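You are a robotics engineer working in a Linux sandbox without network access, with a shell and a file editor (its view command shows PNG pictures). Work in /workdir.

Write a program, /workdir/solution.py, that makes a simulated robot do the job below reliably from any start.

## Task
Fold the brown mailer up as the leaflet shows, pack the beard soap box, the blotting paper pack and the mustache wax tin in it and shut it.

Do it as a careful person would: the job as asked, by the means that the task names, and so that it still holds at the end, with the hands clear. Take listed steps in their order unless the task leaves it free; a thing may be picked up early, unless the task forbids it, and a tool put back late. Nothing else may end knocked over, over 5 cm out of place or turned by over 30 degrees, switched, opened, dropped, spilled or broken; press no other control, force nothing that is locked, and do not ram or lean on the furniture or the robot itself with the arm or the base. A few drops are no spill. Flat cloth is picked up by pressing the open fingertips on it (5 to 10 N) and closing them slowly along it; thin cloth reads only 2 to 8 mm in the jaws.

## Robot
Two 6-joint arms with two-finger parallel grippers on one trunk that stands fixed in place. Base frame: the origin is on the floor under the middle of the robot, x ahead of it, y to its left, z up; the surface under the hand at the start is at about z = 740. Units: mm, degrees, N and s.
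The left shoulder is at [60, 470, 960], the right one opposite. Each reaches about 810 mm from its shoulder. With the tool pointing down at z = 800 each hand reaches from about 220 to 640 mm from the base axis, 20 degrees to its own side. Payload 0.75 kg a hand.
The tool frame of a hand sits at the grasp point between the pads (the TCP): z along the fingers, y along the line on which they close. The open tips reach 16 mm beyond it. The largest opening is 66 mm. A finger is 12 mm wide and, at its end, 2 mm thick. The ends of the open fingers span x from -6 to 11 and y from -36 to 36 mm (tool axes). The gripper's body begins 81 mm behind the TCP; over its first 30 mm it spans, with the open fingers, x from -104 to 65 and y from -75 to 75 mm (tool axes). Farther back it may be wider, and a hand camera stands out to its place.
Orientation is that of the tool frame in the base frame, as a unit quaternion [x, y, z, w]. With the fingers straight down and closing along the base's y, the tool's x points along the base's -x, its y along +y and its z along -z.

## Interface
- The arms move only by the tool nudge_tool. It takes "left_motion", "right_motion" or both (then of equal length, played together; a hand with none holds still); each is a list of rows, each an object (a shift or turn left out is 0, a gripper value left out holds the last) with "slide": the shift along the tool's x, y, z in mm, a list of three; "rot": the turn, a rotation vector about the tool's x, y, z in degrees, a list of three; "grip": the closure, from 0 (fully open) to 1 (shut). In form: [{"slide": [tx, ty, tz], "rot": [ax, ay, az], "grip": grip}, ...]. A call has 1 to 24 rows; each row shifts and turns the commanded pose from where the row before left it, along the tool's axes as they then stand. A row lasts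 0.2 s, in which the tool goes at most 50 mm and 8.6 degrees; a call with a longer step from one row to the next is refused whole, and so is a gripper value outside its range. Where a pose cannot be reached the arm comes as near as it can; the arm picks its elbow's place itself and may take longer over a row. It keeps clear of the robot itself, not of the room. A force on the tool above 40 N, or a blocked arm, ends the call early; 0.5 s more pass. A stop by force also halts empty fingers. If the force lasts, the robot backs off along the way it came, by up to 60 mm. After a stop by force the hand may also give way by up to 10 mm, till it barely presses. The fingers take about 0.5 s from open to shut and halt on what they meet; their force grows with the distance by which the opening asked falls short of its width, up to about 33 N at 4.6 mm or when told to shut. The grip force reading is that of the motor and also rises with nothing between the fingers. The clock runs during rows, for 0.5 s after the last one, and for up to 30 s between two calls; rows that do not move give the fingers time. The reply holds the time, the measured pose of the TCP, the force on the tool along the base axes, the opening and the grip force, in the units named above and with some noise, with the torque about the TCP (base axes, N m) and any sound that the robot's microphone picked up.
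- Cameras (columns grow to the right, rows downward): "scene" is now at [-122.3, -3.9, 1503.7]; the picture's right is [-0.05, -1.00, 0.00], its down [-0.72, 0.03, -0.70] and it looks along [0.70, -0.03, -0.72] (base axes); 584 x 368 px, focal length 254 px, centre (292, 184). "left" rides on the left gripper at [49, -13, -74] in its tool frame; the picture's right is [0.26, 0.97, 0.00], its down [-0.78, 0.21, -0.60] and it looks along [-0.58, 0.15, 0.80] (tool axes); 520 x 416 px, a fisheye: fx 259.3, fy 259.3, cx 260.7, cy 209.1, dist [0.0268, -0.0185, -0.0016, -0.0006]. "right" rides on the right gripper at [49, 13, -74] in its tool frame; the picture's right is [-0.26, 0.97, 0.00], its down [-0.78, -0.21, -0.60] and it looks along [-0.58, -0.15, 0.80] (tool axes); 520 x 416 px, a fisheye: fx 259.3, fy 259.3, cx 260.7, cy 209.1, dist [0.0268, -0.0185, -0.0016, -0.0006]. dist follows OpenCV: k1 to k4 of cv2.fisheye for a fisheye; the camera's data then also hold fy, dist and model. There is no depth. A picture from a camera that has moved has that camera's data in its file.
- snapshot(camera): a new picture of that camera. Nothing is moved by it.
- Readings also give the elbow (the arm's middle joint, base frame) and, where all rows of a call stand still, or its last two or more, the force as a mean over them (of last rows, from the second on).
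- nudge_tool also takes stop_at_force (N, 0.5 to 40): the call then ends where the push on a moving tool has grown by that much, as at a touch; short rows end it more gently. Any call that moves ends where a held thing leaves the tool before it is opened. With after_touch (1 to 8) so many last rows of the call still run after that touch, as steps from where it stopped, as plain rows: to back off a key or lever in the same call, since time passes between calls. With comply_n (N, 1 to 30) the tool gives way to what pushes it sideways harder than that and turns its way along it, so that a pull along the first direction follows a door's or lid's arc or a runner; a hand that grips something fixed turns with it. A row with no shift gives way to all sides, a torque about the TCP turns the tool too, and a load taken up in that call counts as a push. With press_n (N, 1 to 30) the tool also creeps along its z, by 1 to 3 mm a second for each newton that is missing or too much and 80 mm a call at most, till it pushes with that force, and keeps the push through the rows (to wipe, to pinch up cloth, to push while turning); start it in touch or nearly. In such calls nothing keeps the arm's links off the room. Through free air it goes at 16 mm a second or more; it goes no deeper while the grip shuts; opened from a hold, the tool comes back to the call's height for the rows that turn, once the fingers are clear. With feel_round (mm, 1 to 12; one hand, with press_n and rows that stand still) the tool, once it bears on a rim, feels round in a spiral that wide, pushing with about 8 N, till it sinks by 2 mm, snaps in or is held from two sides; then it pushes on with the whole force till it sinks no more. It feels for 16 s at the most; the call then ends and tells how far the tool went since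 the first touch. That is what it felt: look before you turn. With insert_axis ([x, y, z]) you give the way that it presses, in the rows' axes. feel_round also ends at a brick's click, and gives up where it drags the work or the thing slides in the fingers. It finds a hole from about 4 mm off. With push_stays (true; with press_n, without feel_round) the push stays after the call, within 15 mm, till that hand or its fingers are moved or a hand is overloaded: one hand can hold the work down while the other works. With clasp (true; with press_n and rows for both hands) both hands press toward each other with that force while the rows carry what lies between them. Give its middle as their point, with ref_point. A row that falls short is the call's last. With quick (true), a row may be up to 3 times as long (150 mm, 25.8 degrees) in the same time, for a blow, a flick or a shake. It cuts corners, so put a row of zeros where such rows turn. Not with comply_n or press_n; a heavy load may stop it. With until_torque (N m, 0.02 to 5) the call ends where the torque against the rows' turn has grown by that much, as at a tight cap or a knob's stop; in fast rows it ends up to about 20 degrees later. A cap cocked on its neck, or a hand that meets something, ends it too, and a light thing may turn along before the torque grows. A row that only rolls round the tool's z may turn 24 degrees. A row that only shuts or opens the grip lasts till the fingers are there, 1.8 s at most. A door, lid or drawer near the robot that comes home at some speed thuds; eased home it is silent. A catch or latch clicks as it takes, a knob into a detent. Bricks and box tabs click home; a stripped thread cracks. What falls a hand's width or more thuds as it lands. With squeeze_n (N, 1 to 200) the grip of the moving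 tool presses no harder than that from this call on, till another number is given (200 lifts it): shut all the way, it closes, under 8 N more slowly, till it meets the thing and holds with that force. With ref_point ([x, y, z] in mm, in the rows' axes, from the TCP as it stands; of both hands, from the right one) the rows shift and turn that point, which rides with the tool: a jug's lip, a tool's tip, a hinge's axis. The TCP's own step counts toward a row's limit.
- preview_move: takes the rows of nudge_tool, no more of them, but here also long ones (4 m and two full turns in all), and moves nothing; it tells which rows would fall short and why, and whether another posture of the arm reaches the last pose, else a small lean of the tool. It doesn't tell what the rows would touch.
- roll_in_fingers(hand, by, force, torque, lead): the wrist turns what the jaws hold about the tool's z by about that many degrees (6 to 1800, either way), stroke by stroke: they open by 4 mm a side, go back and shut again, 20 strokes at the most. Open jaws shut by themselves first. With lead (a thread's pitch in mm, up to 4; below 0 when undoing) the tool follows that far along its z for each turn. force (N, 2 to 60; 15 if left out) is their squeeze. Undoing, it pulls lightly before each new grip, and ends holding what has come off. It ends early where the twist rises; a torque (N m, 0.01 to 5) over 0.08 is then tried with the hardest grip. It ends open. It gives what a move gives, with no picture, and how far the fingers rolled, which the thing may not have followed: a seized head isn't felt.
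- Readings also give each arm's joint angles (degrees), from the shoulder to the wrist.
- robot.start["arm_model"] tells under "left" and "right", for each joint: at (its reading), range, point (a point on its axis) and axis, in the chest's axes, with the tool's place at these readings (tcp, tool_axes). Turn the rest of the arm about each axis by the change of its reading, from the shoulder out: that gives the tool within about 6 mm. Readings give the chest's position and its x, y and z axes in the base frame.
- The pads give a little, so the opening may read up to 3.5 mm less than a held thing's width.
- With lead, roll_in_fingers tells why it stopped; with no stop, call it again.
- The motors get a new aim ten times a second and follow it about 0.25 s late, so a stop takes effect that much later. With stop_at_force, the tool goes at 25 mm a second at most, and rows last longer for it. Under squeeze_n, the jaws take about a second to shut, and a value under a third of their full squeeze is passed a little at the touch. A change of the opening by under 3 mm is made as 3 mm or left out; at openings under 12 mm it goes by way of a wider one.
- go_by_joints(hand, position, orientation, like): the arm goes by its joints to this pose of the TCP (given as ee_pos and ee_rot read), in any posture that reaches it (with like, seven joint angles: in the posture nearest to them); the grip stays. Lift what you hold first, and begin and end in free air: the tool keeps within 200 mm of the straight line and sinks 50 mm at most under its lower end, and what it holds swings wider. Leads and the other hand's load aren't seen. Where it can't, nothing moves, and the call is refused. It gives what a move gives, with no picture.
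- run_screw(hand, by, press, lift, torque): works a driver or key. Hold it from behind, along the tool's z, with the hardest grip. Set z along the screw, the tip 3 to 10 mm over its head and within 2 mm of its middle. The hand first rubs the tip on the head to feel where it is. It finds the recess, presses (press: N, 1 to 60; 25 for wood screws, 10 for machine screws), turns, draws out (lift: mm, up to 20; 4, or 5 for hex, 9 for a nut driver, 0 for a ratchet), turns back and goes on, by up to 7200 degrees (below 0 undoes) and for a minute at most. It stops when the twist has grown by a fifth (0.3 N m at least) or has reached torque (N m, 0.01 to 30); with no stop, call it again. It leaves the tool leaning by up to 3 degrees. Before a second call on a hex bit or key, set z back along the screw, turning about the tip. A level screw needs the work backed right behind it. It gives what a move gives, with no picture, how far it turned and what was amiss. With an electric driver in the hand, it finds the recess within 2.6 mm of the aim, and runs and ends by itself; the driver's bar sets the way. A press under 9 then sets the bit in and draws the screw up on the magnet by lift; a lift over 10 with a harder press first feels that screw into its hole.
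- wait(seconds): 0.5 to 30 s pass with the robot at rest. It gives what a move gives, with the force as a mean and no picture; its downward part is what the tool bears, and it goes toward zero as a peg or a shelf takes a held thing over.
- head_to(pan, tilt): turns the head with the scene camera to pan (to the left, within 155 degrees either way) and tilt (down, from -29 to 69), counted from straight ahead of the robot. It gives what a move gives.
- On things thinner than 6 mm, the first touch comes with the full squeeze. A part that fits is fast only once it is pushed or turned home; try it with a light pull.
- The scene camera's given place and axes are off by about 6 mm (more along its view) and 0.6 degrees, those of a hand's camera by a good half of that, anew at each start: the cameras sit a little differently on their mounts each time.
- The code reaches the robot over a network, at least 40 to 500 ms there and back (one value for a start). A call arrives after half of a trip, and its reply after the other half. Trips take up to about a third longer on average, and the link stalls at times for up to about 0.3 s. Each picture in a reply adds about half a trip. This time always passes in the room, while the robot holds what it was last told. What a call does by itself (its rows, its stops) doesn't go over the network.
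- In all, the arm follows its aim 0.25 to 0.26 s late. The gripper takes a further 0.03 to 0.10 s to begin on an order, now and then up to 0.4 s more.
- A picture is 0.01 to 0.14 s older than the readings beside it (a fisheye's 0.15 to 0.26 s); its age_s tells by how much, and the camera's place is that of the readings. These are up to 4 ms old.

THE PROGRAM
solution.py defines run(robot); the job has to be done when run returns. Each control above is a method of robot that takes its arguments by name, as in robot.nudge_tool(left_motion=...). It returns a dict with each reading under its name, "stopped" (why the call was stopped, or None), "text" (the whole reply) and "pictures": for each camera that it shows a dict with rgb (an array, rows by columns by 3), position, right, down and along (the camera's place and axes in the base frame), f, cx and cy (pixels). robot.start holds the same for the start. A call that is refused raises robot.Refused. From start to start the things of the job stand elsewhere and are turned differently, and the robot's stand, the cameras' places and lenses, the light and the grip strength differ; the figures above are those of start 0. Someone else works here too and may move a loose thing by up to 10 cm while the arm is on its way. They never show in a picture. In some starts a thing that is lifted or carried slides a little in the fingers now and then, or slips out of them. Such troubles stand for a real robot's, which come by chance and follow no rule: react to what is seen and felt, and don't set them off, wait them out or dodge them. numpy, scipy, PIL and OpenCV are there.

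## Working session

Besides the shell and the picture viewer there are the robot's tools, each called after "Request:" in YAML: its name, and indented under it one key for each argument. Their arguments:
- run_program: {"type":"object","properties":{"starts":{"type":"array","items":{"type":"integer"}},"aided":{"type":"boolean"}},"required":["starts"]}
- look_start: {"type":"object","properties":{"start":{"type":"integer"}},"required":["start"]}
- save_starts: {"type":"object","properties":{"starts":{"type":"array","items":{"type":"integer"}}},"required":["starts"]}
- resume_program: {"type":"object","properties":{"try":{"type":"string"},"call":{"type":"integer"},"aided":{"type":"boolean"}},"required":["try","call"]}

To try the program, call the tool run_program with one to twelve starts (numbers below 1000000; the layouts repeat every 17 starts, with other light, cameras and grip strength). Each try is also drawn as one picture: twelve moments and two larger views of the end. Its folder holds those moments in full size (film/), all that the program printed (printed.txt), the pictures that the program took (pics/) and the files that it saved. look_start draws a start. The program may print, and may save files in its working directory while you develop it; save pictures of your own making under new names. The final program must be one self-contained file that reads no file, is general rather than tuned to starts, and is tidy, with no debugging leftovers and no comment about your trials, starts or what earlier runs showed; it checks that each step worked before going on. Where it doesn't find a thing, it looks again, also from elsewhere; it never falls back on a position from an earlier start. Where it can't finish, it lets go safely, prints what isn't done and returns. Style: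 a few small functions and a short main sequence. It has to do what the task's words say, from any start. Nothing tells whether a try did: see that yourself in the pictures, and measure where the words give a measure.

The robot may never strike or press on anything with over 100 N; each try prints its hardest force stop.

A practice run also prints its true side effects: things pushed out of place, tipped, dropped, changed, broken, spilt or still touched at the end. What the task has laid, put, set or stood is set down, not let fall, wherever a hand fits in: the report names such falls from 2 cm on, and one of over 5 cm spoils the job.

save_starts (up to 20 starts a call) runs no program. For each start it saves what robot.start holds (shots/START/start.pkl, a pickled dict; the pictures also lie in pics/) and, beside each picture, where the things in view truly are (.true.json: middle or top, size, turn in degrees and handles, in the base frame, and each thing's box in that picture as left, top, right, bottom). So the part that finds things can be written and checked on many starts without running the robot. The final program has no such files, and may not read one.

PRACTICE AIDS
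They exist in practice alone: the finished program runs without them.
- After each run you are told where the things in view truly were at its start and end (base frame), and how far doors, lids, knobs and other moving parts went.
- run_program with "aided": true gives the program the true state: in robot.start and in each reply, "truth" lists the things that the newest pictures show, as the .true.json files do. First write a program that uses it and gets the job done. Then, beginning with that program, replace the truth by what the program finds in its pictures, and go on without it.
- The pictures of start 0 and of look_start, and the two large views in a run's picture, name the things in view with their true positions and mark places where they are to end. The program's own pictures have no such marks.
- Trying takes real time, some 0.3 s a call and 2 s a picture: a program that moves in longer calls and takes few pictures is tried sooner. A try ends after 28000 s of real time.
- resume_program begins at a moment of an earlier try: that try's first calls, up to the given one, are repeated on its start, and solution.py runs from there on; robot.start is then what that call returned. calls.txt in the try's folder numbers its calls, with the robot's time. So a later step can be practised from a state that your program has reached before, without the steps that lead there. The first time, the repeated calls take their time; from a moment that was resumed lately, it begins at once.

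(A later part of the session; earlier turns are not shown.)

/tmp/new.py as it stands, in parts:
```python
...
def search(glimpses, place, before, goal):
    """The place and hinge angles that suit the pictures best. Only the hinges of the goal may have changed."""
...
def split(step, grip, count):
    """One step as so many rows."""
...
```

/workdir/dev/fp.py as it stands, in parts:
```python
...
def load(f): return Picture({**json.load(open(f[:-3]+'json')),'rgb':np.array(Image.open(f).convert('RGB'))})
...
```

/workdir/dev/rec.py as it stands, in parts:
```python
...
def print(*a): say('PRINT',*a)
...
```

Request:
resume_program:
  try: "074_start138"
  call: 586
  aided: true

```text
start 138: the program ran to its end; ended at 1096 s after 109 calls; force stops 0; side effects: none; picture: runs/075_start138/film.png
truly, at the start (base frame, mm): brown mailer middle [304.0, 24.0, 741.0], turned -53.0 degrees; beard soap box middle [506.0, 433.0, 750.0], turned -14.0 degrees; brown mailer inside top [307.0, 26.0, 743.0], turned -53.0 degrees; blotting paper pack middle [417.0, 326.0, 749.0], turned 148.0 degrees; mustache wax tin middle [507.0, -234.0, 749.0], turned -134.0 degrees; brown mailer left lid wing middle [381.0, 213.0, 741.0], turned to 0.0 degrees (shut 90.0, open 0.0); brown mailer left back ear middle [305.0, 168.0, 741.0], turned to 0.0 degrees (shut 90.0, open 0.0); brown mailer lid middle [444.0, 128.0, 741.0], turned to -0.0 degrees (shut 90.0, open 0.0); brown mailer tuck flap middle [510.0, 178.0, 741.0], turned to -0.0 degrees (shut 90.0, open 0.0); brown mailer right front ear middle [303.0, -120.0, 741.0], turned to -0.0 degrees (shut 90.0, open 0.0); brown mailer front wall middle [234.0, -29.0, 741.0], turned to 0.0 degrees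 (shut 90.0, open 0.0); brown mailer left inner wall middle [188.0, 179.0, 741.0], turned to 0.0 degrees (shut 90.0, open 0.0); brown mailer right outer wall middle [379.0, -76.0, 741.0], turned to -0.0 degrees (shut 90.0, open 0.0); brown mailer left wall top middle [208.0, 152.0, 741.0], turned to 0.0 degrees (shut 90.0, open 0.0); brown mailer left outer wall middle [229.0, 124.0, 741.0], turned to -0.0 degrees (shut 90.0, open 0.0); brown mailer right wall top middle [400.0, -104.0, 741.0], turned to 0.0 degrees (shut 90.0, open 0.0)
truly, at the end (base frame, mm): brown mailer middle [378.0, 15.0, 741.0], turned -90.0 degrees; beard soap box middle [506.0, 433.0, 750.0], turned -14.0 degrees; brown mailer inside top [382.0, 15.0, 743.0], turned -90.0 degrees; blotting paper pack middle [427.0, 363.0, 749.0], turned 154.0 degrees; mustache wax tin middle [500.0, -369.0, 749.0], turned -150.0 degrees; brown mailer left lid wing middle [440.0, 120.0, 860.0], turned to 0.3 degrees (shut 90.0, open 0.0); brown mailer right lid wing middle [441.0, -91.0, 860.0], turned to 0.0 degrees (shut 90.0, open 0.0); brown mailer left wall top middle [378.0, 147.0, 795.0], turned to 33.9 degrees (shut 90.0, open 0.0); brown mailer left inner wall middle [378.0, 117.0, 806.0], turned to 78.7 degrees (shut 90.0, open 0.0); brown mailer tuck flap middle [445.0, 15.0, 942.0], turned to 0.5 degrees (shut 90.0, open 0.0); brown mailer left outer wall middle [378.0, 127.0, 766.0], turned to 51.9 degrees (shut 90.0, open 0.0); brown mailer right inner wall middle [379.0, -180.0, 743.0], turned to -0.1 degrees (shut 90.0, open 0.0); brown mailer left front ear middle [347.0, 105.0, 772.0], turned to 89.3 degrees (shut 90.0, open 0.0); brown mailer right front ear middle [347.0, -78.0, 772.0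], turned to 84.6 degrees (shut 90.0, open 0.0); brown mailer left back ear middle [411.0, 105.0, 773.0], turned to 89.1 degrees (shut 90.0, open 0.0); brown mailer right wall top middle [379.0, -145.0, 742.0], turned to 0.7 degrees (shut 90.0, open 0.0)
truly, parts that move: brown mailer left lid wing turns from 90 (shut) to 0 (open) degrees: 0 at the start, -0.4 to 11.7 on the way, 0.3 at the end; brown mailer left back ear turns from 90 (shut) to 0 (open) degrees: 0 at the start, -49.4 to 153.7 on the way, 89.1 at the end; brown mailer lid turns from 90 (shut) to 0 (open) degrees: -0 at the start, -4.1 to 13.2 on the way, 0.3 at the end; brown mailer tuck flap turns from 90 (shut) to 0 (open) degrees: -0 at the start, -0.4 to 0.8 on the way, 0.5 at the end; brown mailer right front ear turns from 90 (shut) to 0 (open) degrees: -0 at the start, -68.4 to 145.4 on the way, 84.6 at the end; brown mailer front wall turns from 90 (shut) to 0 (open) degrees: 0 at the start, 0 to 158 on the way, 90 at the end; brown mailer left inner wall turns from 90 (shut) to 0 (open) degrees: 0 at the start, -0.1 to 134.7 on the way, 78.7 at the end; brown mailer right outer wall turns from 90 (shut) to 0 (open) degrees: -0 at the start, -0.1 to 5.7 on the way, 0.6 at the end
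```

```bash
cd /workdir; cp dev/final_074.py solution.py; dev/ss 75 138 | cut -c1-170; echo; dev/seg 72 130 'squared left' 'seat the left wall'
```

```text
/workdir/runs/075_start138
[1] shares 0.79 0.78 err [0. 0. 0.] left inner 21(11) left top 1(11) left front ear 94(88)
[1] - 1 20 94 90 90 80 | want [114 122 112] off [-0.7 -0.6 -0.2] gap 0 F [ 3 -1 -2] [-1  0 19]
[1] - 1 20 94 90 90 80 | want [ 96 122 119] off [ 0.3 -0.  -0.7] gap 0 F [ 3  0 -1] [-1  0 18]
[1] - 1 20 94 90 90 84 | want [ 81 122 123] off [-0.2  0.9 -0.3] gap 0 F [ 3 -1 -1] [-1 -1 19]
[1] 48 1 20 94 90 90 88 | want [ 71 122 125] off [-0.6 -0.  -0.5] gap 0 F [ 4 -2 -2] [-1  0 20]
[1] T squared left
[1] 52 3 25 94 90 90 88 | want [ -8 188  95] off [-0.3 -1.2  0.8] gap 66 F [-3  2  2] [-2  0 17]
[1] 70 3 24 94 90 90 88 | want [ -8 149 110] off [-1.  -1.6 -1.3] gap 66 F [-2  2  0] [-1 -2 17]
[1] 89 4 25 94 90 90 88 | want [ -8 108 111] off [-1.4 -0.3 -1.7] gap 66 F [-3  4  1] [-1  0 18]
[1] 90 11 38 94 90 90 88 | want [ -8 122  75] off [ -6.  -10.2   2.9] gap 66 F [0 0 5] [ 0 -4 20]
[1] 90 16 49 94 90 90 88 | want [ -8 118  73] off [-6.4 -9.2 -0.6] gap 66 F [0 3 6] [-1 -4 18]
[1] 90 22 61 94 90 90 88 | want [ -8 114  71] off [-6.3 -8.2 -3.4] gap 66 F [-1  2  6] [-1 -3 20]
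[1] 89 22 89 94 90 90 88 | want [ -8 110  66] off [-6.3 -1.7 -6.6] gap 66 F [-1  0  5] [ 0 -1 17]
[1] 88 21 108 94 90 90 88 | want [ -8 108  60] off [-6.2  0.3 -7.7] gap 66 F [-2  0  4] [ 0 -1 17]
[1] 88 18 110 94 90 90 88 | want [ -8 100  52] off [-5.9 -0.2 -5.2] gap 66 F [-2  1  4] [ 0  1 17]
[1] 86 18 116 92 90 90 88 | want [-8 92 36] off [-3.9 -2.1 -3.3] gap 66 F [-2  1  2] [ 0  1 17]
[1] 88 17 123 91 90 90 88 | want [-8 88 26] off [-3.  -1.9 -1.8] gap 62 F [-2  2  1] [ 0  1 17]
[1] 88 16 126 89 89 90 88 | want [-8 86 18] off [-3.1 -3.7 -0.9] gap 55 F [-2  2  2] [ 0  1 16]
[1] 89 16 130 89 89 90 88 | want [-8 86 10] off [-3.5 -3.4  0. ] gap 50 F [-2  3  3] [ 0  1 16]
[1] T rolled left
[1] 90 27 134 90 90 91 88 | want [-8 86 10] off [-5.9 -1.3 -6.4] gap 24 F [-2 -1 -1] [ 0  2 14]
[1] 90 28 134 90 90 91 88 | want [-8 86 13] off [-6.9 -0.6 -8.9] gap 24 F [ 2 -5 -7] [ 0  1 18]
[1] 90 28 134 90 90 91 88 | want [-8 86 16] off [ -7.1  -0.2 -11.4] gap 24 F [ 3 -6 -8] [-1  1 18]
[1] 90 28 134 90 90 91 88 | want [-8 86 19] off [ -7.1   0.2 -14. ] gap 23 F [ 4 -7 -8] [-1  2 18]
[1] 90 28 134 90 90 91 88 | want [-8 86 22] off [ -7.9   0.9 -16.3] gap 23 F [ 4 -8 -9] [ 0  2 19]
[1] 90 30 133 90 90 91 88 | want [-8 86 22] off [-14.    3.1 -18.8] gap 23 F [ 4 -9  2] [ 2  7 13]
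[1] 90 26 135 90 90 91 87 | want [-8 86 19] off [ -7.6   0.8 -14. ] gap 25 F [ 1 -3 -4] [-1  1 17]
[1] 90 27 134 90 90 91 87 | want [-8 89 30] off [ -9.    1.3 -14.8] gap 25 F [  4  -9 -14] [-2  0 20]
[1] 90 27 134 90 90 91 87 | want [-8 89 30] off [ -9.4   1.4 -14.3] gap 25 F [  5  -9 -14] [-1  1 20]
[1] 90 28 134 90 90 91 87 | want [-8 89 33] off [ -9.4   1.7 -16.7] gap 24 F [  2  -7 -15] [ 0  1 20]
[1] 90 28 134 90 90 91 87 | want [-8 89 36] off [ -9.5   2.2 -19. ] gap 24 F [  3  -7 -17] [-2  2 20]
[1] 90 28 134 90 90 91 87 | want [-8 89 39] off [ -9.8   2.7 -21.3] gap 24 F [  3  -8 -16] [-2  2 22]
[1] 90 28 134 90 90 91 87 | want [-8 89 42] off [-10.2   3.1 -23.7] gap 24 F [  4 -10 -16] [-2  2 21]
[1] 90 29 133 90 90 91 87 | want [-8 89 42] off [-15.7   5.5 -24.4] gap 24 F [ 2 -9 -2] [ 0  6 16]
[1] 90 26 133 90 90 91 87 | want [-8 89 41] off [ -6.1   0.9 -14.8] gap 24 F [ 0 -1 -2] [ 1  6 14]
[1] 90 30 132 90 90 90 87 | want [-8 89 20] off [-1.7  0.9 -0.5] gap 25 F [ 0 -1  3] [ 1  6 16]
[1] 90 54 124 90 90 90 87 | want [-8 89 20] off [ 0.6  5.2 -2.1] gap 8 F [-1  2  4] [ 0  3 16]
[1] 90 60 119 90 90 90 87 | want [-8 89 20] off [ 0.7  5.  -3. ] gap 8 F [ 3 -3 30] [ 1  6 14]
[1] 90 52 118 90 90 90 87 | want [-8 89 19] off [ 0.5  4.  -2.6] gap 24 F [ 0 -1  2] [ 0  3 16]
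[1] 89 43 114 89 89 90 87 | want [-8 89 35] off [-0.3 -0.6 -1.9] gap 24 F [ 0 -2 -4] [ 0  4 16]
[1] 90 55 124 90 90 90 87 | want [-8 89 35] off [ 2.8  2.9 -1.4] gap 8 F [0 1 1] [ 0  3 15]
[1] 90 59 120 90 90 90 87 | want [-8 89 35] off [ 1.9  3.  -2.1] gap 8 F [ 7 -8 22] [ 0  4 14]
[1] 89 49 114 90 90 90 87 | want [-8 89 34] off [ 1.8  1.8 -0.9] gap 24 F [-2  1  1] [ 0  3 15]
[4] shares 0.85 0.78 0.81 err [ 0.2 -0.5  0.1] left inner 79(92) left top 34(21)
[4] T roll the left wall
[4] PRINT roll the left wall: the wall has sprung back curled
[7] shares 0.84 0.8 0.81 err [ 0.2 -0.7  0.1] left inner 79(92) left top 34(22)
[7] T roll the left wall
[7] PRINT roll the left wall: the wall has sprung back curled
[10] shares 0.85 0.8 0.82 err [ 0.4 -0.5  0. ] left inner 79(92) left top 34(23)
[10] T roll the left wall
[10] ERR ['main:1974', 'fold_up:1799', 'achieve:1764'] Unfinished('could not roll the left wall')
Traceback (most recent call last):
  File "/workdir/dev/show.py", line 4, in <module>
    for m,kw,r in pickle.load(open(d+'/log.pkl','rb')):
                              ~~~~^^^^^^^^^^^^^^^^^^^
FileNotFoundError: [Errno 2] No such file or directory: '/workdir/runs/072_start130/log.pkl'
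```

```bash
cd /workdir; ls runs/*/log.pkl | tail -70 | sed 's/runs.//; s/.log.pkl//' | tr '\n' ' '; cat dev/show.py; cat src/65_hand.py; cat src/30_model.py
```

```text
051_start38 051_start39 051_start41 051_start42 051_start43 051_start44 051_start46 052_start42 053_start42 054_start46 055_start46 056_start47 056_start48 056_start49 056_start50 056_start51 056_start52 056_start53 056_start54 056_start55 056_start56 057_start51 057_start54 057_start56 057_start57 057_start58 057_start59 057_start60 057_start61 057_start62 057_start63 058_start59 059_start59 060_start59 061_start56 061_start58 061_start62 061_start64 061_start65 061_start66 061_start67 061_start68 061_start69 061_start70 061_start72 061_start76 062_start62 063_start62 065_start105 066_start105 067_start105 068_start105 069_start105 070_start105 071_start114 071_start115 071_start116 071_start117 071_start118 071_start119 071_start120 071_start121 071_start122 071_start123 071_start124 071_start125 073_start126 073_start127 073_start131 075_start138 import sys,glob,pickle
d=sorted(glob.glob('/workdir/runs/*'))[-1] if len(sys.argv)<2 else glob.glob(f'/workdir/runs/{int(sys.argv[1]):03d}_start{sys.argv[2] if len(sys.argv)>2 else "*"}')[0]
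print(d); n=0
for m,kw,r in pickle.load(open(d+'/log.pkl','rb')):
    if m=='snapshot': n+=1
    if m=='note' and kw['tag']=='say': print(f'[{n-1}]',kw['text'])
def home(hand):
    """Over the things beside the mailer."""
    return at(attitude(180), (350, 330 * SIDE[hand], 1000), OPENING)


def post(hand):
    """Beside the mailer, with the camera on it."""
    s = SIDE[hand]
    return at(attitude(90 * s, 30, 90 * s), (345, 10 + 215 * s, 970), OPENING)


class Hand:
    """An arm at work on the mailer. Places are given as for the left hand, in the mailer's frame.

    A stance is the heading of the hand's camera side, the wrist's lean and the azimuth that it leans to."""

    def __init__(self, rig, name):
        self.rig, self.name, self.arm, self.side = rig, name, rig.arms[name], SIDE[name]
        self.mirror = np.array([1, self.side, 1])
        self.busy, self.way_out = False, None

    def way(self, point, stance, gap=0.0, finger=0, force=(0, 0, 0)):
        box, (heading, lean, toward) = self.rig.belief.box(), stance
        rot = box[:3, :3] @ attitude(heading * self.side, lean, toward * self.side)
        return at(rot, apply(box, point * self.mirror), gap, finger * self.side, self.along(force))

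    def along(self, vector):
        return self.rig.belief.box()[:3, :3] @ (vector * self.mirror)

    def squared(self, heading, lean, toward):
        """The stance that stays the same to the robot however the mailer is turned."""
        askew = self.side * self.rig.belief.place()[2]
        return heading - askew, lean, toward - askew

    def tip(self, finger=0):
        return apply(inv(self.rig.belief.box()), self.arm.tip(finger * self.side)) * self.mirror

    def angles(self):
        """The hinge angles, named as for the left hand."""
        swap = {self.name: "left", OTHER[self.name]: "right"}
        return {" ".join(swap.get(word, word) for word in name.split()): angle
                for name, angle in self.rig.belief.angles().items()}

    def spot(self, panel, point, angles):
        """Where a point of a panel, given in the flat blank, lies at these hinge angles."""
        return apply(fold(angles)[panel], point)

    def go(self, *ways, step=12.0):
        self.rig.go(self.name, *ways, step=step)

    def shift(self, vector, gap=None, step=20.0):
        self.go(self.arm.way.shifted(self.along(vector), gap), step=step)

    def swing(self, way):
        self.busy, self.way_out = True, None
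        self.rig.swing(self.name, way)

    def leave(self, *shifts):
        """Stop pushing, let go and withdraw: by these shifts, the way it came, or back along the fingers."""
        self.shift((0, 0, 0))
        if self.arm.gap > self.arm.way.gap + 1.5:
            self.rig.grip(self.name, min(max(self.arm.gap + 8, 36), OPENING))
        for vector in shifts or self.way_out or ():
            self.shift(vector, step=np.linalg.norm(vector) / 4 + 2)
        if not shifts and not self.way_out:
            back = -50 * self.arm.way.tool[:3, 2]
            self.go(self.arm.way.shifted(back), self.arm.way.shifted(back + 50 * UP))
        self.rig.swing(self.name, post(self.name))
        self.rig.jump(self.name, post(self.name).tool)
        self.busy = False

    def land(self, point, stance, force, above=(0, 0, 60), height=1.4, reach=12.0):
        """Press down on a place of the card with the shut fingertips."""
        point = np.array([*point, height + 5.6])
        self.swing(self.way(point + above, stance))
        self.go(self.way(point + 4 * UP, stance), step=20)
        self.way_out = (0, 0, 10), above
        self.rig.feel(self.name, self.way(point, stance), 2.0, reach)
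        self.rig.press(self.name, force)

    def draw(self, shift):
        """Take along what the fingertips press on."""
        self.go(self.arm.way.shifted(shift, force=self.arm.way.force + 0.5 * unit(shift)), step=6)

    def hold(self, point, stance, force, above=(0, 0, 60), height=1.4):
        self.land(point, stance, force, above, height)
        survey(self.rig)
        if np.linalg.norm(self.tip()[:2] - point) > 14:
            raise Unfinished("the mailer is not under the holding hand")

    def hold_ridge(self):
        """Bear on a side wall, ahead of the wing's way, with the fingers laid flat, since a tip would wedge itself in."""
        self.hold((-49, 84), (82, 76, 82), 15, (0, 30, 50), 69)

    def clamp(self, force=10.0, place=36.0, lean=20.0):
        """Take the standing front wall between the fingers, bring the mailer to the bench and bear down on it."""
        belief, way = self.rig.belief, self.way(np.array([-FLOOR_U, place, 33]), (-90, lean, 90), 44)
        self.swing(way.shifted(self.along((-45, 10, 75))))
        self.go(way.shifted(self.along((-14, 0, 42))), way)
        self.way_out = (-12, 5, 45), (-35, 10, 35)
        self.rig.settle(self.name, 1.5)
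        if not 0.8 < self.rig.grip(self.name, 0) < 6:
            raise Unfinished("the front wall is not between the fingers")
        if not belief.near(BENCH, 12, 4):
            start = belief.box()
            belief.x[belief.PLACE] = BENCH
            self.go(Way(belief.box() @ inv(start) @ self.arm.way.tool), step=8)
        self.rig.press(self.name, force)
        survey(self.rig)


# ---------------------------------------------------------------- the mailer's shape
# The mailer's frame lies in the middle of its floor: u (x) toward the lid, v (y) to the left.

CARD = 2.8
FLOOR_U, FLOOR_V, WALL = 56.5, 93.3, 62.9
EAR_V, WING_V, LID = 89.9, 81.9, 109.6


def both_sides(half):
    return half + [(u, -v) for u, v in reversed(half)]


def flat_panels():
    """name: (parent, a point of the hinge, its axis, the outline in the flat blank)."""
    panels = {
        "floor": (None, (0, 0), (0, 1), [(-56.5, 93.3), (56.5, 93.3), (56.5, -93.3), (-56.5, -93.3)]),
        "front": ("floor", (-FLOOR_U, 0), (0, 1),
                  both_sides([(-109.4, 0.1), (-112.3, 7.1), (-119.4, 10), (-119.4, 89.9), (-56.5, 89.9)])),
        "back": ("floor", (FLOOR_U, 0), (0, -1), both_sides([(119.4, 89.9), (56.5, 89.9)])),
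        "lid": ("back", (119.4, 0), (0, -1), both_sides([(229, 81.9), (119.4, 81.9)])),
        "tuck": ("lid", (229, 0), (0, -1),
                 both_sides([(286.5, 59), (284.5, 68), (278, 75), (268, 77.3), (229, 77.3)])),
    }
    ear = [(60, 89.9), (60.3, 138.5), (63.5, 142), (102, 142), (116, 117.5), (117.3, 89.9)]
    wing = [(121.5, 81.9), (125.3, 96), (135, 110), (150, 124), (168.5, 135.8), (204.5, 135.8), (224, 81.9)]
    for hand, s in SIDE.items():
        for name, parent, v, outline in (
                ("outer", "floor", FLOOR_V, [(-58.3, 93.3), (-58.3, 156.2), (58.3, 156.2), (58.3, 93.3)]),
                ("top", hand + " outer", 156.2, [(-54.3, 156.2), (-54.3, 163.1), (54.3, 163.1), (54.3, 156.2)]),
                ("inner", hand + " top", 163.1, [(-54.2, 163.1), (-51.2, 225.3), (51.2, 225.3), (54.2, 163.1)]),
                ("front ear", "front", EAR_V, [(-a, b) for a, b in ear]),
                ("back ear", "back", EAR_V, ear),
                ("wing", "lid", WING_V, wing)):
            panels[f"{hand} {name}"] = (parent, (0, s * v), (s, 0), [(a, s * b) for a, b in outline])
    return panels


PANELS = flat_panels()
NAMES = list(PANELS)
HINGES = NAMES[1:]
CORNERS = [np.array([(u, v, 0) for u, v in PANELS[name][3]]) for name in NAMES]
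SLOTS = [[(a * u, s * v) for u, v in ((18, 84.2), (42.3, 84.2), (42.3, 89), (18, 89))]
         for a in (1, -1) for s in (1, -1)]


def fold(angles):
    """The pose of each panel (flat coordinates to the mailer's frame) at these hinge angles."""
    poses = {"floor": np.eye(4)}
    for name in HINGES:
        parent, point, axis, _ = PANELS[name]
        rot, point = turn((*axis, 0), angles.get(name, 0)), np.array([*point, 0.0])
        poses[name] = poses[parent] @ pose(rot, point - rot @ point)
    return poses


def panel_map():
    """The flat blank as a picture of panel numbers, a pixel to half a millimetre."""
    image = np.full((1000, 1200), 255, np.uint8)
    for k, outline in [(k, PANELS[n][3]) for k, n in enumerate(NAMES)] + [(255, s) for s in SLOTS]:
        cv2.fillPoly(image, [np.round((np.array(outline) + (300, 250)) * 16).astype(np.int32)], k, shift=3)
    return image


PANEL_MAP = panel_map()


def panel_at(points):
    cols, rows = np.round((points[..., :2] + (300, 250)) * 2).astype(int).T
    return PANEL_MAP[np.clip(rows, 0, 999), np.clip(cols, 0, 1199)].T


def depths(k, panel, origin, rays):
    """How far each ray goes before it meets panel number k at this pose."""
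    back = inv(panel)
    o, d = apply(back, origin), rays @ back[:3, :3].T
    t = np.clip((np.sign(o[2]) * CARD / 2 - o[2]) / (d[:, 2] + 1e-12), -1, 2000)
    return np.where((t > 0) & (panel_at(o + d * t[:, None]) == k), t, np.inf)


def nearest(distances):
    """The number of the first panel on each ray (255: none)."""
    return np.where(np.isfinite(np.min(distances, 0)), np.argmin(distances, 0), 255)


def cast(poses, origin, rays):
    return nearest([depths(k, poses[name], origin, rays) for k, name in enumerate(NAMES)])


def edge_samples(step=4.0):
    """Points on the cut edges and creases: panel, place, outward direction, and the panel beyond."""
    rows = []
    for k, outline in [(k, PANELS[n][3]) for k, n in enumerate(NAMES)] + [(0, s) for s in SLOTS]:
        outline = np.array(outline, float)
        for a, b in zip(outline, np.roll(outline, -1, 0)):
            length = np.linalg.norm(b - a)
            normal = unit([b[1] - a[1], a[0] - b[0]])
            if panel_at((a + b) / 2 + normal * 1.2) == k:
                normal = -normal
            count = int((length - 2) / step)
            for t in (np.arange(count) + 1) / (count + 1):
                point = a + (b - a) * t
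                rows.append((k, *point, *normal, panel_at(point + normal)))
    rows = np.array(rows)
    flat = np.zeros((len(rows), 1))
    return rows[:, 0].astype(int), np.hstack([rows[:, 1:3], flat]), np.hstack([rows[:, 3:5], flat]), rows[:, 5]


EDGE_PANEL, EDGE_POINT, EDGE_OUT, EDGE_BEYOND = edge_samples()
```

```bash
cd /workdir; cat > dev/rolls.py <<'EOF'
"""rolls.py RUN...: one line per side wall: how the top and inner creases went during the roll"""
import sys,glob,pickle,re
for run in sys.argv[1:]:
  for d in sorted(glob.glob(f'/workdir/runs/{int(run):03d}_start*')):
    try: L=[kw['text'] for m,kw,r in pickle.load(open(d+'/log.pkl','rb')) if m=='note' and kw['tag']=='say']
    except Exception: continue
    for i,l in enumerate(L):
        if l.startswith('T squared'):
            rows=[]; j=i+1
            while j<len(L) and not L[j].startswith('T roll'): rows.append(L[j]); j+=1
            rows=[r for r in rows if 'want' in r]
            k=j+1; lat=[]
            while k<len(L) and not L[k].startswith(('T roll','shares')): lat.append(L[k]); k+=1
            n=sum('want' in r for r in lat); cl=sum('click' in r for r in lat)
            def f(r): a=r.split(); return f'{a[1]}/{a[2]}'
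            def off(r): return ','.join(f'{float(x):.0f}' for x in re.search(r'off \[([^\]]*)\]',r).group(1).split())
            if len(rows)>=13: print(d[-8:],l[10:11],*[f'{f(rows[q]):>7}' for q in (0,2,3,4,5,6,7,8,10,12)],'off',off(rows[3]),off(rows[5]),'latch',n,cl)
EOF
python3 dev/rolls.py 57 61 71 73 75; dev/seg 71 117 'squared left' 'seat the left wall'
```

```text
_start51 l    16/8    16/8   30/14   41/15   57/15   84/14   92/16   91/23   98/37   98/51 off -6,-12,4 -7,-10,-2 latch 9 1
_start51 r   10/15    9/14   19/23   32/25   42/25   72/25   88/24   94/20   99/33   99/50 off -5,-11,4 -5,-10,-0 latch 9 1
_start54 l   12/12   12/11   23/19   35/20   50/20   78/19   90/19   99/18   99/34   99/50 off -5,-10,4 -6,-8,-1 latch 6 1
_start54 r   10/14   11/14   21/23   32/24   41/24   73/24   88/23   94/20   99/33   99/48 off -6,-11,4 -6,-8,-0 latch 9 1
_start57 l    16/8    15/7   25/12   38/14   49/14   76/14   94/14   95/18   98/37   98/53 off -5,-8,3 -6,-7,-0 latch 6 1
_start57 r    8/17    8/16   18/27   28/29   40/29   66/29   85/27   91/24   99/34   99/49 off -5,-10,4 -5,-8,-1 latch 3 1
_start58 l    14/8    14/8   26/14   42/15   52/15   76/15   94/14   98/16   98/37   98/53 off -6,-9,3 -6,-8,-2 latch 3 1
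_start58 r   13/11   13/10   22/16   34/19   44/19   74/18   91/18   99/16   99/33   99/50 off -6,-9,4 -6,-7,-1 latch 3 1
_start59 l   10/15   10/14   21/24   32/25   43/25   76/24   90/24   96/21   99/34   99/52 off -5,-11,3 -6,-9,-1 latch 3 1
_start59 r   12/13   11/12   19/18   28/21   42/22   74/21   91/20   99/18   99/37   99/52 off -6,-9,3 -6,-7,-1 latch 3 1
_start60 l    8/15    9/15   20/25   33/26   43/26   72/25   88/24   92/21   99/33   99/50 off -5,-10,4 -5,-9,-1 latch 3 1
_start60 r    8/16    8/16   18/26   31/28   45/28   72/27   90/24   95/22   99/34   99/50 off -6,-10,3 -6,-9,-3 latch 3 1
_start61 l   17/12   16/12   27/18   43/20   52/20   77/20   92/20   99/19   99/34   99/51 off -5,-10,2 -5,-8,-3 latch 6 1
_start61 r    4/24    4/23   12/34   19/42   26/47   53/49   73/46   80/41   93/44   98/52 off -6,-10,3 -6,-8,-1 latch 9 1
_start62 l   12/12   11/11   21/18   32/20   44/20   76/20   90/20   98/17   99/36   99/53 off -5,-9,3 -5,-8,-0 latch 6 1
_start62 r   12/12   11/12   21/18   31/21   42/21   74/20   90/19   96/18   99/34   99/50 off -7,-10,4 -7,-8,0 latch 6 1
_start63 l    4/24    3/23   13/39   24/44   29/48   49/52   69/49   73/45   88/46   98/52 off -5,-12,3 -5,-9,-2 latch 3 1
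_start63 r    14/7    16/8   28/14   39/15   50/15   78/14   93/14   97/14   99/32   99/47 off -4,-11,4 -4,-8,-1 latch 9 1
_start56 l   10/15   10/14   20/23   34/25   46/25   70/24   90/23   96/20   99/36   99/51 off -5,-9,4 -6,-7,-2 latch 9 1
_start56 r    27/3    29/4    37/6    49/9    58/9    85/9   95/10   99/13   98/34   98/52 off -6,-11,3 -7,-8,-2 latch 9 1
_start58 l    15/8    14/8   24/12   38/15   49/15   82/14   93/15   98/17   98/38   98/54 off -5,-8,4 -5,-7,-0 latch 9 1
_start58 r   11/14   11/13   21/22   34/23   43/23   76/22   90/21   97/19   99/36   99/51 off -6,-11,2 -6,-9,-1 latch 3 1
_start62 l    26/4    26/3    36/6    46/8    59/9    85/9   98/10   99/13   98/37   98/52 off -6,-10,2 -6,-8,-3 latch 12 0
_start64 l   11/11   12/12   21/18   33/21   45/21   76/20   91/20   97/18   99/34   99/51 off -5,-9,4 -4,-8,-0 latch 3 1
_start64 r   10/15    9/14   21/24   32/25   43/25   76/24   90/23   96/20   99/34   99/50 off -4,-11,4 -5,-8,-0 latch 3 1
_start65 l   12/12   12/11   18/15   33/19   44/19   71/19   92/18   99/16   99/37   99/52 off -5,-7,3 -5,-7,-0 latch 3 1
_start65 r   12/11   12/11   24/19   36/20   48/20   76/20   91/20   98/18   99/35   99/51 off -5,-11,3 -5,-8,-2 latch 3 1
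_start66 l    15/8    15/8   30/15   43/15   58/15   82/15   93/17   98/14   99/34   99/50 off -5,-12,3 -6,-9,-4 latch 9 1
_start66 r   12/11   12/11   20/17   30/19   42/20   74/19   91/18   97/15  100/34   99/51 off -5,-9,4 -6,-7,-0 latch 9 1
_start67 l   10/14   10/12   20/20   32/22   43/22   72/21   90/20   96/18   99/34   99/51 off -4,-9,3 -4,-8,-0 latch 3 1
_start67 r   12/13   11/13   21/21   30/23   45/23   75/22   91/22   98/19   99/35   99/51 off -6,-10,3 -7,-8,-2 latch 3 1
_start68 l   12/12   12/11   24/20   36/21   49/21   81/20   89/22   96/22   98/36   98/51 off -5,-12,4 -5,-10,-2 latch 12 0
_start68 r   12/11   12/11   18/15   29/19   41/19   77/18   91/17   99/16  100/36   99/52 off -6,-8,4 -6,-8,0 latch 9 1
_start69 l   10/14   10/13   19/22   33/24   40/24   73/23   89/22   97/20   99/36   99/51 off -4,-9,4 -4,-6,0 latch 9 1
_start69 r   12/13   12/12   24/21   37/22   51/22   80/21   89/22   97/20   99/34   99/50 off -7,-11,4 -7,-9,-2 latch 3 1
_start70 l    8/20    8/20   15/30   26/36   34/39   62/39   80/36   86/32   98/37   98/53 off -5,-10,3 -5,-9,-2 latch 9 1
_start70 r   10/13   10/13   19/22   29/24   43/24   74/23   88/22   95/19   99/34   99/51 off -6,-10,3 -6,-9,-2 latch 3 1
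_start72 l   10/13   10/13   20/21   34/23   42/23   66/23   89/21   96/18   99/33   99/50 off -4,-9,4 -5,-7,0 latch 3 1
_start72 r   11/12   12/12   26/22   35/22   45/22   78/21   90/21   95/20   99/34   99/49 off -4,-13,4 -5,-9,-0 latch 3 1
_start76 l    4/23    4/22   12/35   25/39   33/40   56/41   78/38   85/35   98/38   98/51 off -6,-11,3 -6,-8,-1 latch 3 1
_start76 r   10/15   10/14   19/23   31/25   42/25   74/24   89/23   95/21   99/34   99/50 off -6,-11,4 -6,-9,-1 latch 3 1
start114 l    8/15    9/15   21/26   34/26   45/26   72/25   88/23   95/21   99/33   99/49 off -5,-10,3 -6,-9,-1 latch 11 1
start114 r    8/17    8/17   18/28   33/29   42/29   70/28   88/26   94/24   99/34   99/49 off -6,-11,4 -6,-9,-2 latch 7 1
start115 l   12/14   11/13   21/20   31/23   45/23   75/22   90/22   98/19   99/36   99/53 off -5,-9,2 -5,-8,-2 latch 8 1
start115 r    9/15    9/14   20/24   35/26   44/26   74/24   91/23   94/20   99/34   99/50 off -5,-11,4 -6,-9,-1 latch 4 1
start117 l   10/14   10/13   21/22   36/23   49/23   80/21   92/22   98/19   99/36   99/52 off -6,-10,3 -6,-9,-2 latch 3 1
start117 r   12/11   12/11   20/16   30/19   42/19   77/18   90/18   99/18  100/37   99/52 off -6,-9,3 -6,-7,-1 latch 3 1
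start118 l    15/8    14/7   25/13   39/15   49/15   78/15   94/14   99/15   99/36   99/52 off -6,-9,4 -6,-7,-1 latch 3 1
start118 r    15/9    14/8   24/13   35/16   48/16   83/15   92/16   91/21   98/35   98/52 off -4,-10,3 -5,-8,-1 latch 7 1
start119 l   12/13   12/12   24/20   33/22   47/22   76/21   90/20   97/18   99/33   99/48 off -6,-11,3 -6,-8,-1 latch 3 1
start119 r   12/14   11/12   21/20   33/22   48/22   74/21   91/20   97/18   99/36   99/51 off -4,-9,4 -5,-8,-2 latch 7 1
start120 l    9/15   10/15   19/24   33/26   45/26   77/24   91/25   98/21   99/36   99/51 off -5,-9,4 -5,-7,-2 latch 4 1
start120 r   12/10   12/10   22/16   35/18   47/18   78/17   92/18   90/23   98/38   98/53 off -6,-10,2 -6,-8,-2 latch 3 1
start121 l    14/9    15/9   26/15   40/17   50/17   82/16   91/19   90/26   98/38   98/53 off -4,-10,3 -5,-8,-2 latch 8 1
start121 r   11/10   11/10   20/16   34/19   43/19   74/18   90/17   97/16  100/33   99/50 off -6,-9,3 -6,-8,-0 latch 10 1
start122 l    30/4    28/3    32/4    45/7    56/8    88/8   96/12   99/17   98/40   98/56 off -7,-8,1 -7,-7,-2 latch 11 1
start122 r    16/7    16/7   28/14   39/14   50/14   79/14   93/14   93/20   98/36   98/51 off -5,-12,4 -6,-8,-1 latch 3 1
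start123 l   12/15   13/16   21/21   32/25   41/26   70/26   87/24   95/21   99/37   98/53 off -7,-10,2 -6,-7,-2 latch 3 1
start123 r   14/10   14/10   24/17   38/19   49/19   78/18   91/18   98/16   99/34   99/49 off -5,-10,4 -5,-9,-1 latch 8 1
start124 l   13/11   13/11   25/19   38/19   50/19   77/19   91/20   99/18   99/34   99/50 off -5,-11,4 -5,-9,-1 latch 11 1
start124 r    16/7    15/7   28/13   40/14   52/14   85/13   92/16   90/22   98/37   98/53 off -5,-11,3 -5,-8,-2 latch 11 1
start125 l   14/11   13/10   27/19   43/19   49/19   80/18   91/18   98/18   99/36   99/51 off -6,-11,4 -7,-8,-0 latch 15 0
start125 r   14/10   14/10   27/18   40/18   51/18   82/17   93/19   99/17   99/34   99/50 off -7,-11,3 -7,-8,-1 latch 3 1
start138 l    3/25    4/25   11/38   16/49   22/61   22/89  21/108  18/110  17/123  16/130 off -6,-10,3 -6,-8,-3 latch 23 0
[68] T squared left
[68] 53 10 14 93 90 89 87 | want [ -8 188  95] off [-0.2 -1.3  1.7] gap 66 F [-2  1  1] [ 2  2 20]
[68] 72 8 12 93 90 90 87 | want [ -8 149 110] off [-0.8 -2.2  0.6] gap 66 F [-2  3  1] [ 1  3 20]
[68] 90 10 13 93 90 90 87 | want [ -8 108 111] off [-0.4 -0.5 -1. ] gap 66 F [-1  3  0] [ 2  2 22]
[68] 90 21 22 93 90 89 87 | want [ -8 122  75] off [ -5.7 -10.4   3.1] gap 66 F [0 0 6] [ 2  2 17]
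[68] 90 36 23 93 90 89 87 | want [ -8 118  73] off [ -6.  -10.   -0.8] gap 66 F [-1  4  4] [ 1 -2 20]
[68] 90 49 23 93 90 89 87 | want [ -8 114  71] off [-6.  -8.9 -2.3] gap 66 F [-1  2  5] [ 2  0 21]
[68] 86 80 21 93 90 90 87 | want [ -8 110  66] off [-5.7 -3.3 -6.3] gap 66 F [-2  1  4] [ 1  1 24]
[68] 86 92 22 93 90 90 87 | want [ -8 108  60] off [-5.5 -1.3 -5.3] gap 66 F [-2  2  6] [ 1  3 22]
[68] 90 98 19 93 90 90 87 | want [ -8 100  52] off [-4.3 -2.4 -3. ] gap 66 F [-3  3  3] [ 1  2 21]
[68] 90 99 26 93 90 90 87 | want [-8 92 36] off [-2.3 -3.7  1.1] gap 66 F [-2  0  3] [ 0  2 23]
[68] 90 99 36 93 90 90 87 | want [-8 88 26] off [-2.  -4.9  1.3] gap 62 F [-2  1  4] [ 2  1 22]
[68] 90 99 44 92 90 90 87 | want [-8 86 18] off [-2.8 -5.9  1. ] gap 55 F [-2  2  3] [ 1  3 21]
[68] 90 99 52 92 90 90 87 | want [-8 86 10] off [-2.6 -5.6  1.6] gap 50 F [-1  2  2] [ 2  3 21]
[68] T rolled left
[68] 90 71 109 90 90 90 87 | want [-8 86 10] off [0.6 0.8 1.1] gap 8 F [-3  6  6] [ 0  1 24]
[68] 90 78 102 90 90 90 87 | want [-8 86 10] off [0.7 1.  0.1] gap 8 F [ 0  0 30] [ 1  2 22]
[68] SOUND heard: click, click
[68] 90 80 99 90 90 90 88 | want [-8 86  9] off [ 1.  -0.3 -0.2] gap 24 F [-3  2  0] [ 0  0 24]
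[71] shares 0.86 0.73 0.82 err [ 1.3 -0.8  0.1] left inner 99(92) left top 80(65)
[71] T roll the left wall
[71] 90 80 99 - - 90 88 | want [-28  86  69] off [-1.3  0.7 -1.9] gap 14 F [ 0  1 10] [ 0  1 10]
[71] 90 87 93 - - 90 88 | want [-28  86  69] off [-1.3  0.8 -2.8] gap 14 F [ 0 -1 19] [ 0 -1 19]
[71] 90 91 90 - - 90 88 | want [-28  86  69] off [-1.4  2.1 -3.2] gap 14 F [ 0 -2 30] [ 0 -2 30]
[74] shares 0.88 0.72 0.85 err [ 2.1 -0.9 -0.1]
[74] T seat the left wall
```

```bash
cd /workdir; cp -r src src_ctx15; cat src/60_rig.py | sed -n 1,140p; dev/seg 61 76 'fold in the left ears' 'raise the left wall'; dev/seg 71 117 'fold in the left ears' 'raise the left wall'
```

```text
# ---------------------------------------------------------------- moving the arms

TIP = np.array([3.0, 0.0, 16.2])
OPENING = 66.0
STIFFNESS = np.radians([70.0, 265.0, 220.0, 28.0, 70.0, 10.0])
FRICTION = np.array([0.13, 0.85, 0.48, 0.14, 0.2, 0.22])
SAG = np.array([[0, 0, 0, 0], [-0.28, 2.33, 0.34, -0.17], [0, -0.34, 1.39, 0.25],
                [0, 0, 1.52, 1.38], [0, 0, -1.45, 0.82], [0, 0, 0, 1.04]])


def sag(hand, q):
    """How far its own weight pulls each joint from its aim."""
    points, axes, tool = chain(hand, q)
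    masses = [points[2], points[3], tool[:3, 3], apply(tool, (-100, 0, 0))]
    return sum(SAG[:, k] * (np.cross(axes, m - points) @ -UP) / 1000 for k, m in enumerate(masses))


class Way:
    """A waypoint: the tool's true pose, the opening, and the force with which the fingertips push."""

    def __init__(self, tool, gap=0.0, force=(0, 0, 0)):
        self.tool, self.gap, self.force = tool, gap, np.array(force, float)

    def toward(self, other, t):
        rot = self.tool[:3, :3] @ Rotation.from_rotvec(t * rotvec(self.tool[:3, :3].T @ other.tool[:3, :3]), degrees=True).as_matrix()
        tip = (1 - t) * apply(self.tool, TIP) + t * apply(other.tool, TIP)
        return Way(pose(rot, tip - rot @ TIP), (1 - t) * self.gap + t * other.gap, (1 - t) * self.force + t * other.force)

    def shifted(self, shift, gap=None, force=(0, 0, 0)):
        return Way(pose(None, shift) @ self.tool, self.gap if gap is None else gap, force)


class Arm:
    """What one arm was last told, and how to make its soft joints go where they should."""

    def __init__(self, hand, belief, reply):
        self.hand, self.belief = hand, belief
        self.read(reply)
        self.restart(self.resting(), OPENING)

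    def resting(self):
        """The command that holds the arm where it is, which is what a stop leaves it with."""
        return forward(self.hand, self.q - sag(self.hand, self.q))

    def restart(self, command, gap):
        self.command, self.way = command, Way(self.tool(), gap)
        self.aim, self.heading, self.trim = self.q.copy(), np.zeros(6), np.zeros(6)

    def read(self, reply):
        rot = Rotation.from_quat(reply[self.hand + "_ee_rot"]).as_matrix()
        self.reading = pose(rot, reply[self.hand + "_ee_pos"])
        self.q = inverse(self.hand, self.reading)
        self.gap = reply[self.hand + "_finger_gap"]
        self.force = np.array(reply[self.hand + "_ft_force"])

    def tool(self):
        return self.belief.tool(self.hand, self.q)

    def tip(self, finger=0):
        return apply(self.tool(), TIP + (0, finger * self.gap / 2, 0))

    def plan(self, way):
        """The command for a waypoint, with the joints' sag, friction and give allowed for."""
        q = self.belief.joints(self.hand, way.tool)
        moved = np.abs(q - self.aim) > 0.04
        self.heading = np.where(moved, np.sign(q - self.aim), self.heading)
        self.aim, self.way = np.where(moved, q, self.aim), way
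        push = torques(self.hand, q, TIP, way.force) / STIFFNESS
        command = forward(self.hand, np.clip(q - sag(self.hand, q) + FRICTION * self.heading + self.trim + push, *RANGE))
        return command, float(np.clip(1 - way.gap / OPENING, 0, 1))


def split(step, grip, count):
    """One step as so many rows."""
    spin, rows = rotvec(step[:3, :3]) / count, []
    for k in range(count):
        slide = Rotation.from_rotvec(-k * spin, degrees=True).apply(step[:3, 3] / count)
        rows.append({"slide": slide.tolist(), "rot": spin.tolist(), "grip": grip})
    return rows


class Rig:
    """Both arms, the cameras and what is known of the mailer."""

    def __init__(self, robot):
        self.robot, self.belief = robot, Belief()
        self.arms = {hand: Arm(hand, self.belief, robot.start) for hand in SIDE}
        self.hands = {hand: Hand(self, hand) for hand in SIDE}
        self.clicks, self.carrying, self.close_looks, self.pictures = 0, None, {}, {}

    def listen(self, reply):
        self.clicks += reply.get("heard", "").count("click")
        return reply

    def take(self, reply):
        self.reply = self.listen(reply)
        for arm in self.arms.values():
            arm.read(reply)
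            if reply["stopped"]:
                arm.command = arm.resting()

    def move(self, paths, step=20.0):
        """Take each hand named through its waypoints, at most `step` mm in a row."""
        plan = []
        for ways in zip(*paths.values()):
            starts = [self.arms[hand].way for hand in paths]
            count = max(self.row_count(a, b, step) for a, b in zip(starts, ways))
            for t in np.arange(1, count + 1) / count:
                plan.append({hand: self.arms[hand].plan(a.toward(b, t)) for hand, a, b in zip(paths, starts, ways)})
        for _ in range(4):
            plan = self.play(plan)
            if not plan:
                return
        raise Unfinished("a move was stopped again and again")

    def play(self, plan):
        """Send commands as rows. Returns those that are left when a thing has slid off the fingers."""
        rows, origin = {hand: [] for hand in plan[0]}, []
        for k, commands in enumerate(plan):
            steps = {hand: inv(self.arms[hand].command) @ command for hand, (command, _) in commands.items()}
            parts = 1 + int(max(max(np.linalg.norm(s[:3, 3]) / 48, np.linalg.norm(rotvec(s[:3, :3])) / 8.3) for s in steps.values()))
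            origin += [k] * parts
            for hand, (command, grip) in commands.items():
                rows[hand] += split(steps[hand], grip, parts)
                self.arms[hand].command = command
        size = int(np.ceil(len(origin) / np.ceil(len(origin) / 24)))
        for k in range(0, len(origin), size):
            self.take(self.robot.nudge_tool(**{hand + "_motion": r[k:k + size] for hand, r in rows.items()}))
            short = max(map(float, re.findall(r"short by ([\d.]+) mm", self.reply["text"])), default=0)
            stop = self.reply["stopped"] or "out of reach" * (short > 10)
            if "left the tool" in stop and not self.carrying:
                return plan[origin[k + int(re.search(r"row (\d+)", stop).group(1)) - 1]:]
            if stop:
                for hand in rows:
                    self.arms[hand].restart(self.arms[hand].resting(), self.arms[hand].way.gap)
                raise Unfinished(f"a move was stopped: {stop}")
        return []

    @staticmethod
    def row_count(a, b, step):
[64] T fold in the left ears
[66] shares 0.85 0.76 err [ 0.2 -1.1  0.2]
[67] 0 0 -0 93 89 90 81 | want [ -8 192   3] off [-0.9  3.4 -0.7] gap 66 F [-4  5  5] [ 0  1 20]
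[67] 0 0 -0 93 89 90 81 | want [ -8 192   3] off [-2.4 -2.1 -0.8] gap 66 F [-2  2  1] [-2 -3 19]
[67] 0 0 -0 93 89 90 81 | want [ -8 192   3] off [-1.5 -2.4 -0.4] gap 66 F [-3 11  6] [-1 -6 19]
[67] -0 15 21 93 89 90 81 | want [ -8 186  36] off [ 1.  -8.   4.9] gap 66 F [-2  8  0] [ 0 -6 19]
[67] 0 -0 8 93 89 91 81 | want [ -8 198  13] off [-2.   1.7 -1.3] gap 66 F [0 0 1] [-1  1 20]
[67] 0 -0 8 93 89 90 81 | want [ -8 192   3] off [ 1.   3.6 -0.5] gap 66 F [-3  4  4] [-1  0 20]
[67] 0 -0 8 93 89 90 81 | want [ -8 192   3] off [ 1.   3.5 -0.7] gap 66 F [-2  6  6] [ 0  0 19]
[67] 0 -0 8 93 89 91 81 | want [ -8 192   3] off [-1.4 -2.4 -0.6] gap 66 F [-3 13  7] [ 0 -6 23]
[67] 34 14 37 93 89 91 81 | want [ -8 131  95] off [-3.8 -9.9  2.7] gap 66 F [-1  4  0] [ 0 -3 19]
[67] 90 11 33 93 91 90 - | want [ -8  42 109] off [-2.5 -2.7  0.5] gap 25 F [-2  4  0] [-1 -1 20]
[67] - 1 18 93 - 90 81 | want [ -8 192 139] off [-1.3 -0.7  1.6] gap 25 F [ 3 -2  0] [-1  0 21]
[70] shares 0.91 0.75 0.77 err [-0.  -0.7 -0.1] left inner 18(9) left top 1(19)
[70] T raise the left wall
[60] T fold in the left ears
[62] shares 0.8 0.69 err [ 1.8 -0.   0.5]
[63] 0 0 -0 93 90 89 81 | want [ -8 192   4] off [-1.5  1.6 -0.4] gap 66 F [-4  4  5] [ 3  7 17]
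[63] 0 0 -0 93 90 89 81 | want [ -8 192   4] off [-1.2  1.4 -0.3] gap 66 F [-2  5  5] [ 3  5 18]
[63] 0 0 -0 93 90 89 81 | want [ -8 192   4] off [-1.9 -2.9 -0.1] gap 66 F [-1 10  2] [ 2 -2 21]
[63] -0 15 20 93 90 89 81 | want [ -8 186  37] off [-0.  -7.8  4.7] gap 66 F [0 8 1] [ 2 -3 21]
[63] 0 1 6 93 90 89 81 | want [ -8 198  14] off [-2.5  0.7 -1.1] gap 66 F [1 0 1] [ 2  3 18]
[63] 0 1 6 93 90 89 81 | want [ -8 192   4] off [-0.5  0.1 -0.3] gap 66 F [-2  1  1] [ 2  3 19]
[63] 0 1 6 93 90 89 81 | want [ -8 192   4] off [-0.4 -0.2 -0.4] gap 66 F [-2  4  5] [ 1  3 17]
[63] -0 3 8 93 90 89 81 | want [ -8 192   4] off [-2.7 -6.8 -0.1] gap 66 F [-1  8  3] [ 0 -4 21]
[63] 43 14 21 93 90 89 81 | want [ -8 131  96] off [ -4.6 -11.7   2.7] gap 66 F [-1  2 -1] [ 2  0 21]
[63] 90 18 24 93 91 89 - | want [ -8  42 109] off [-1.7 -0.5  2.2] gap 26 F [-2  4  0] [ 1  3 19]
[63] 49 7 10 93 - 89 81 | want [ -8 192 139] off [-2.  -0.4  1.4] gap 25 F [ 3  0 -1] [ 1  2 18]
[66] shares 0.9 0.64 0.84 err [ 1.5 -0.2  0.1] left top 7(15)
[66] T raise the left wall
```

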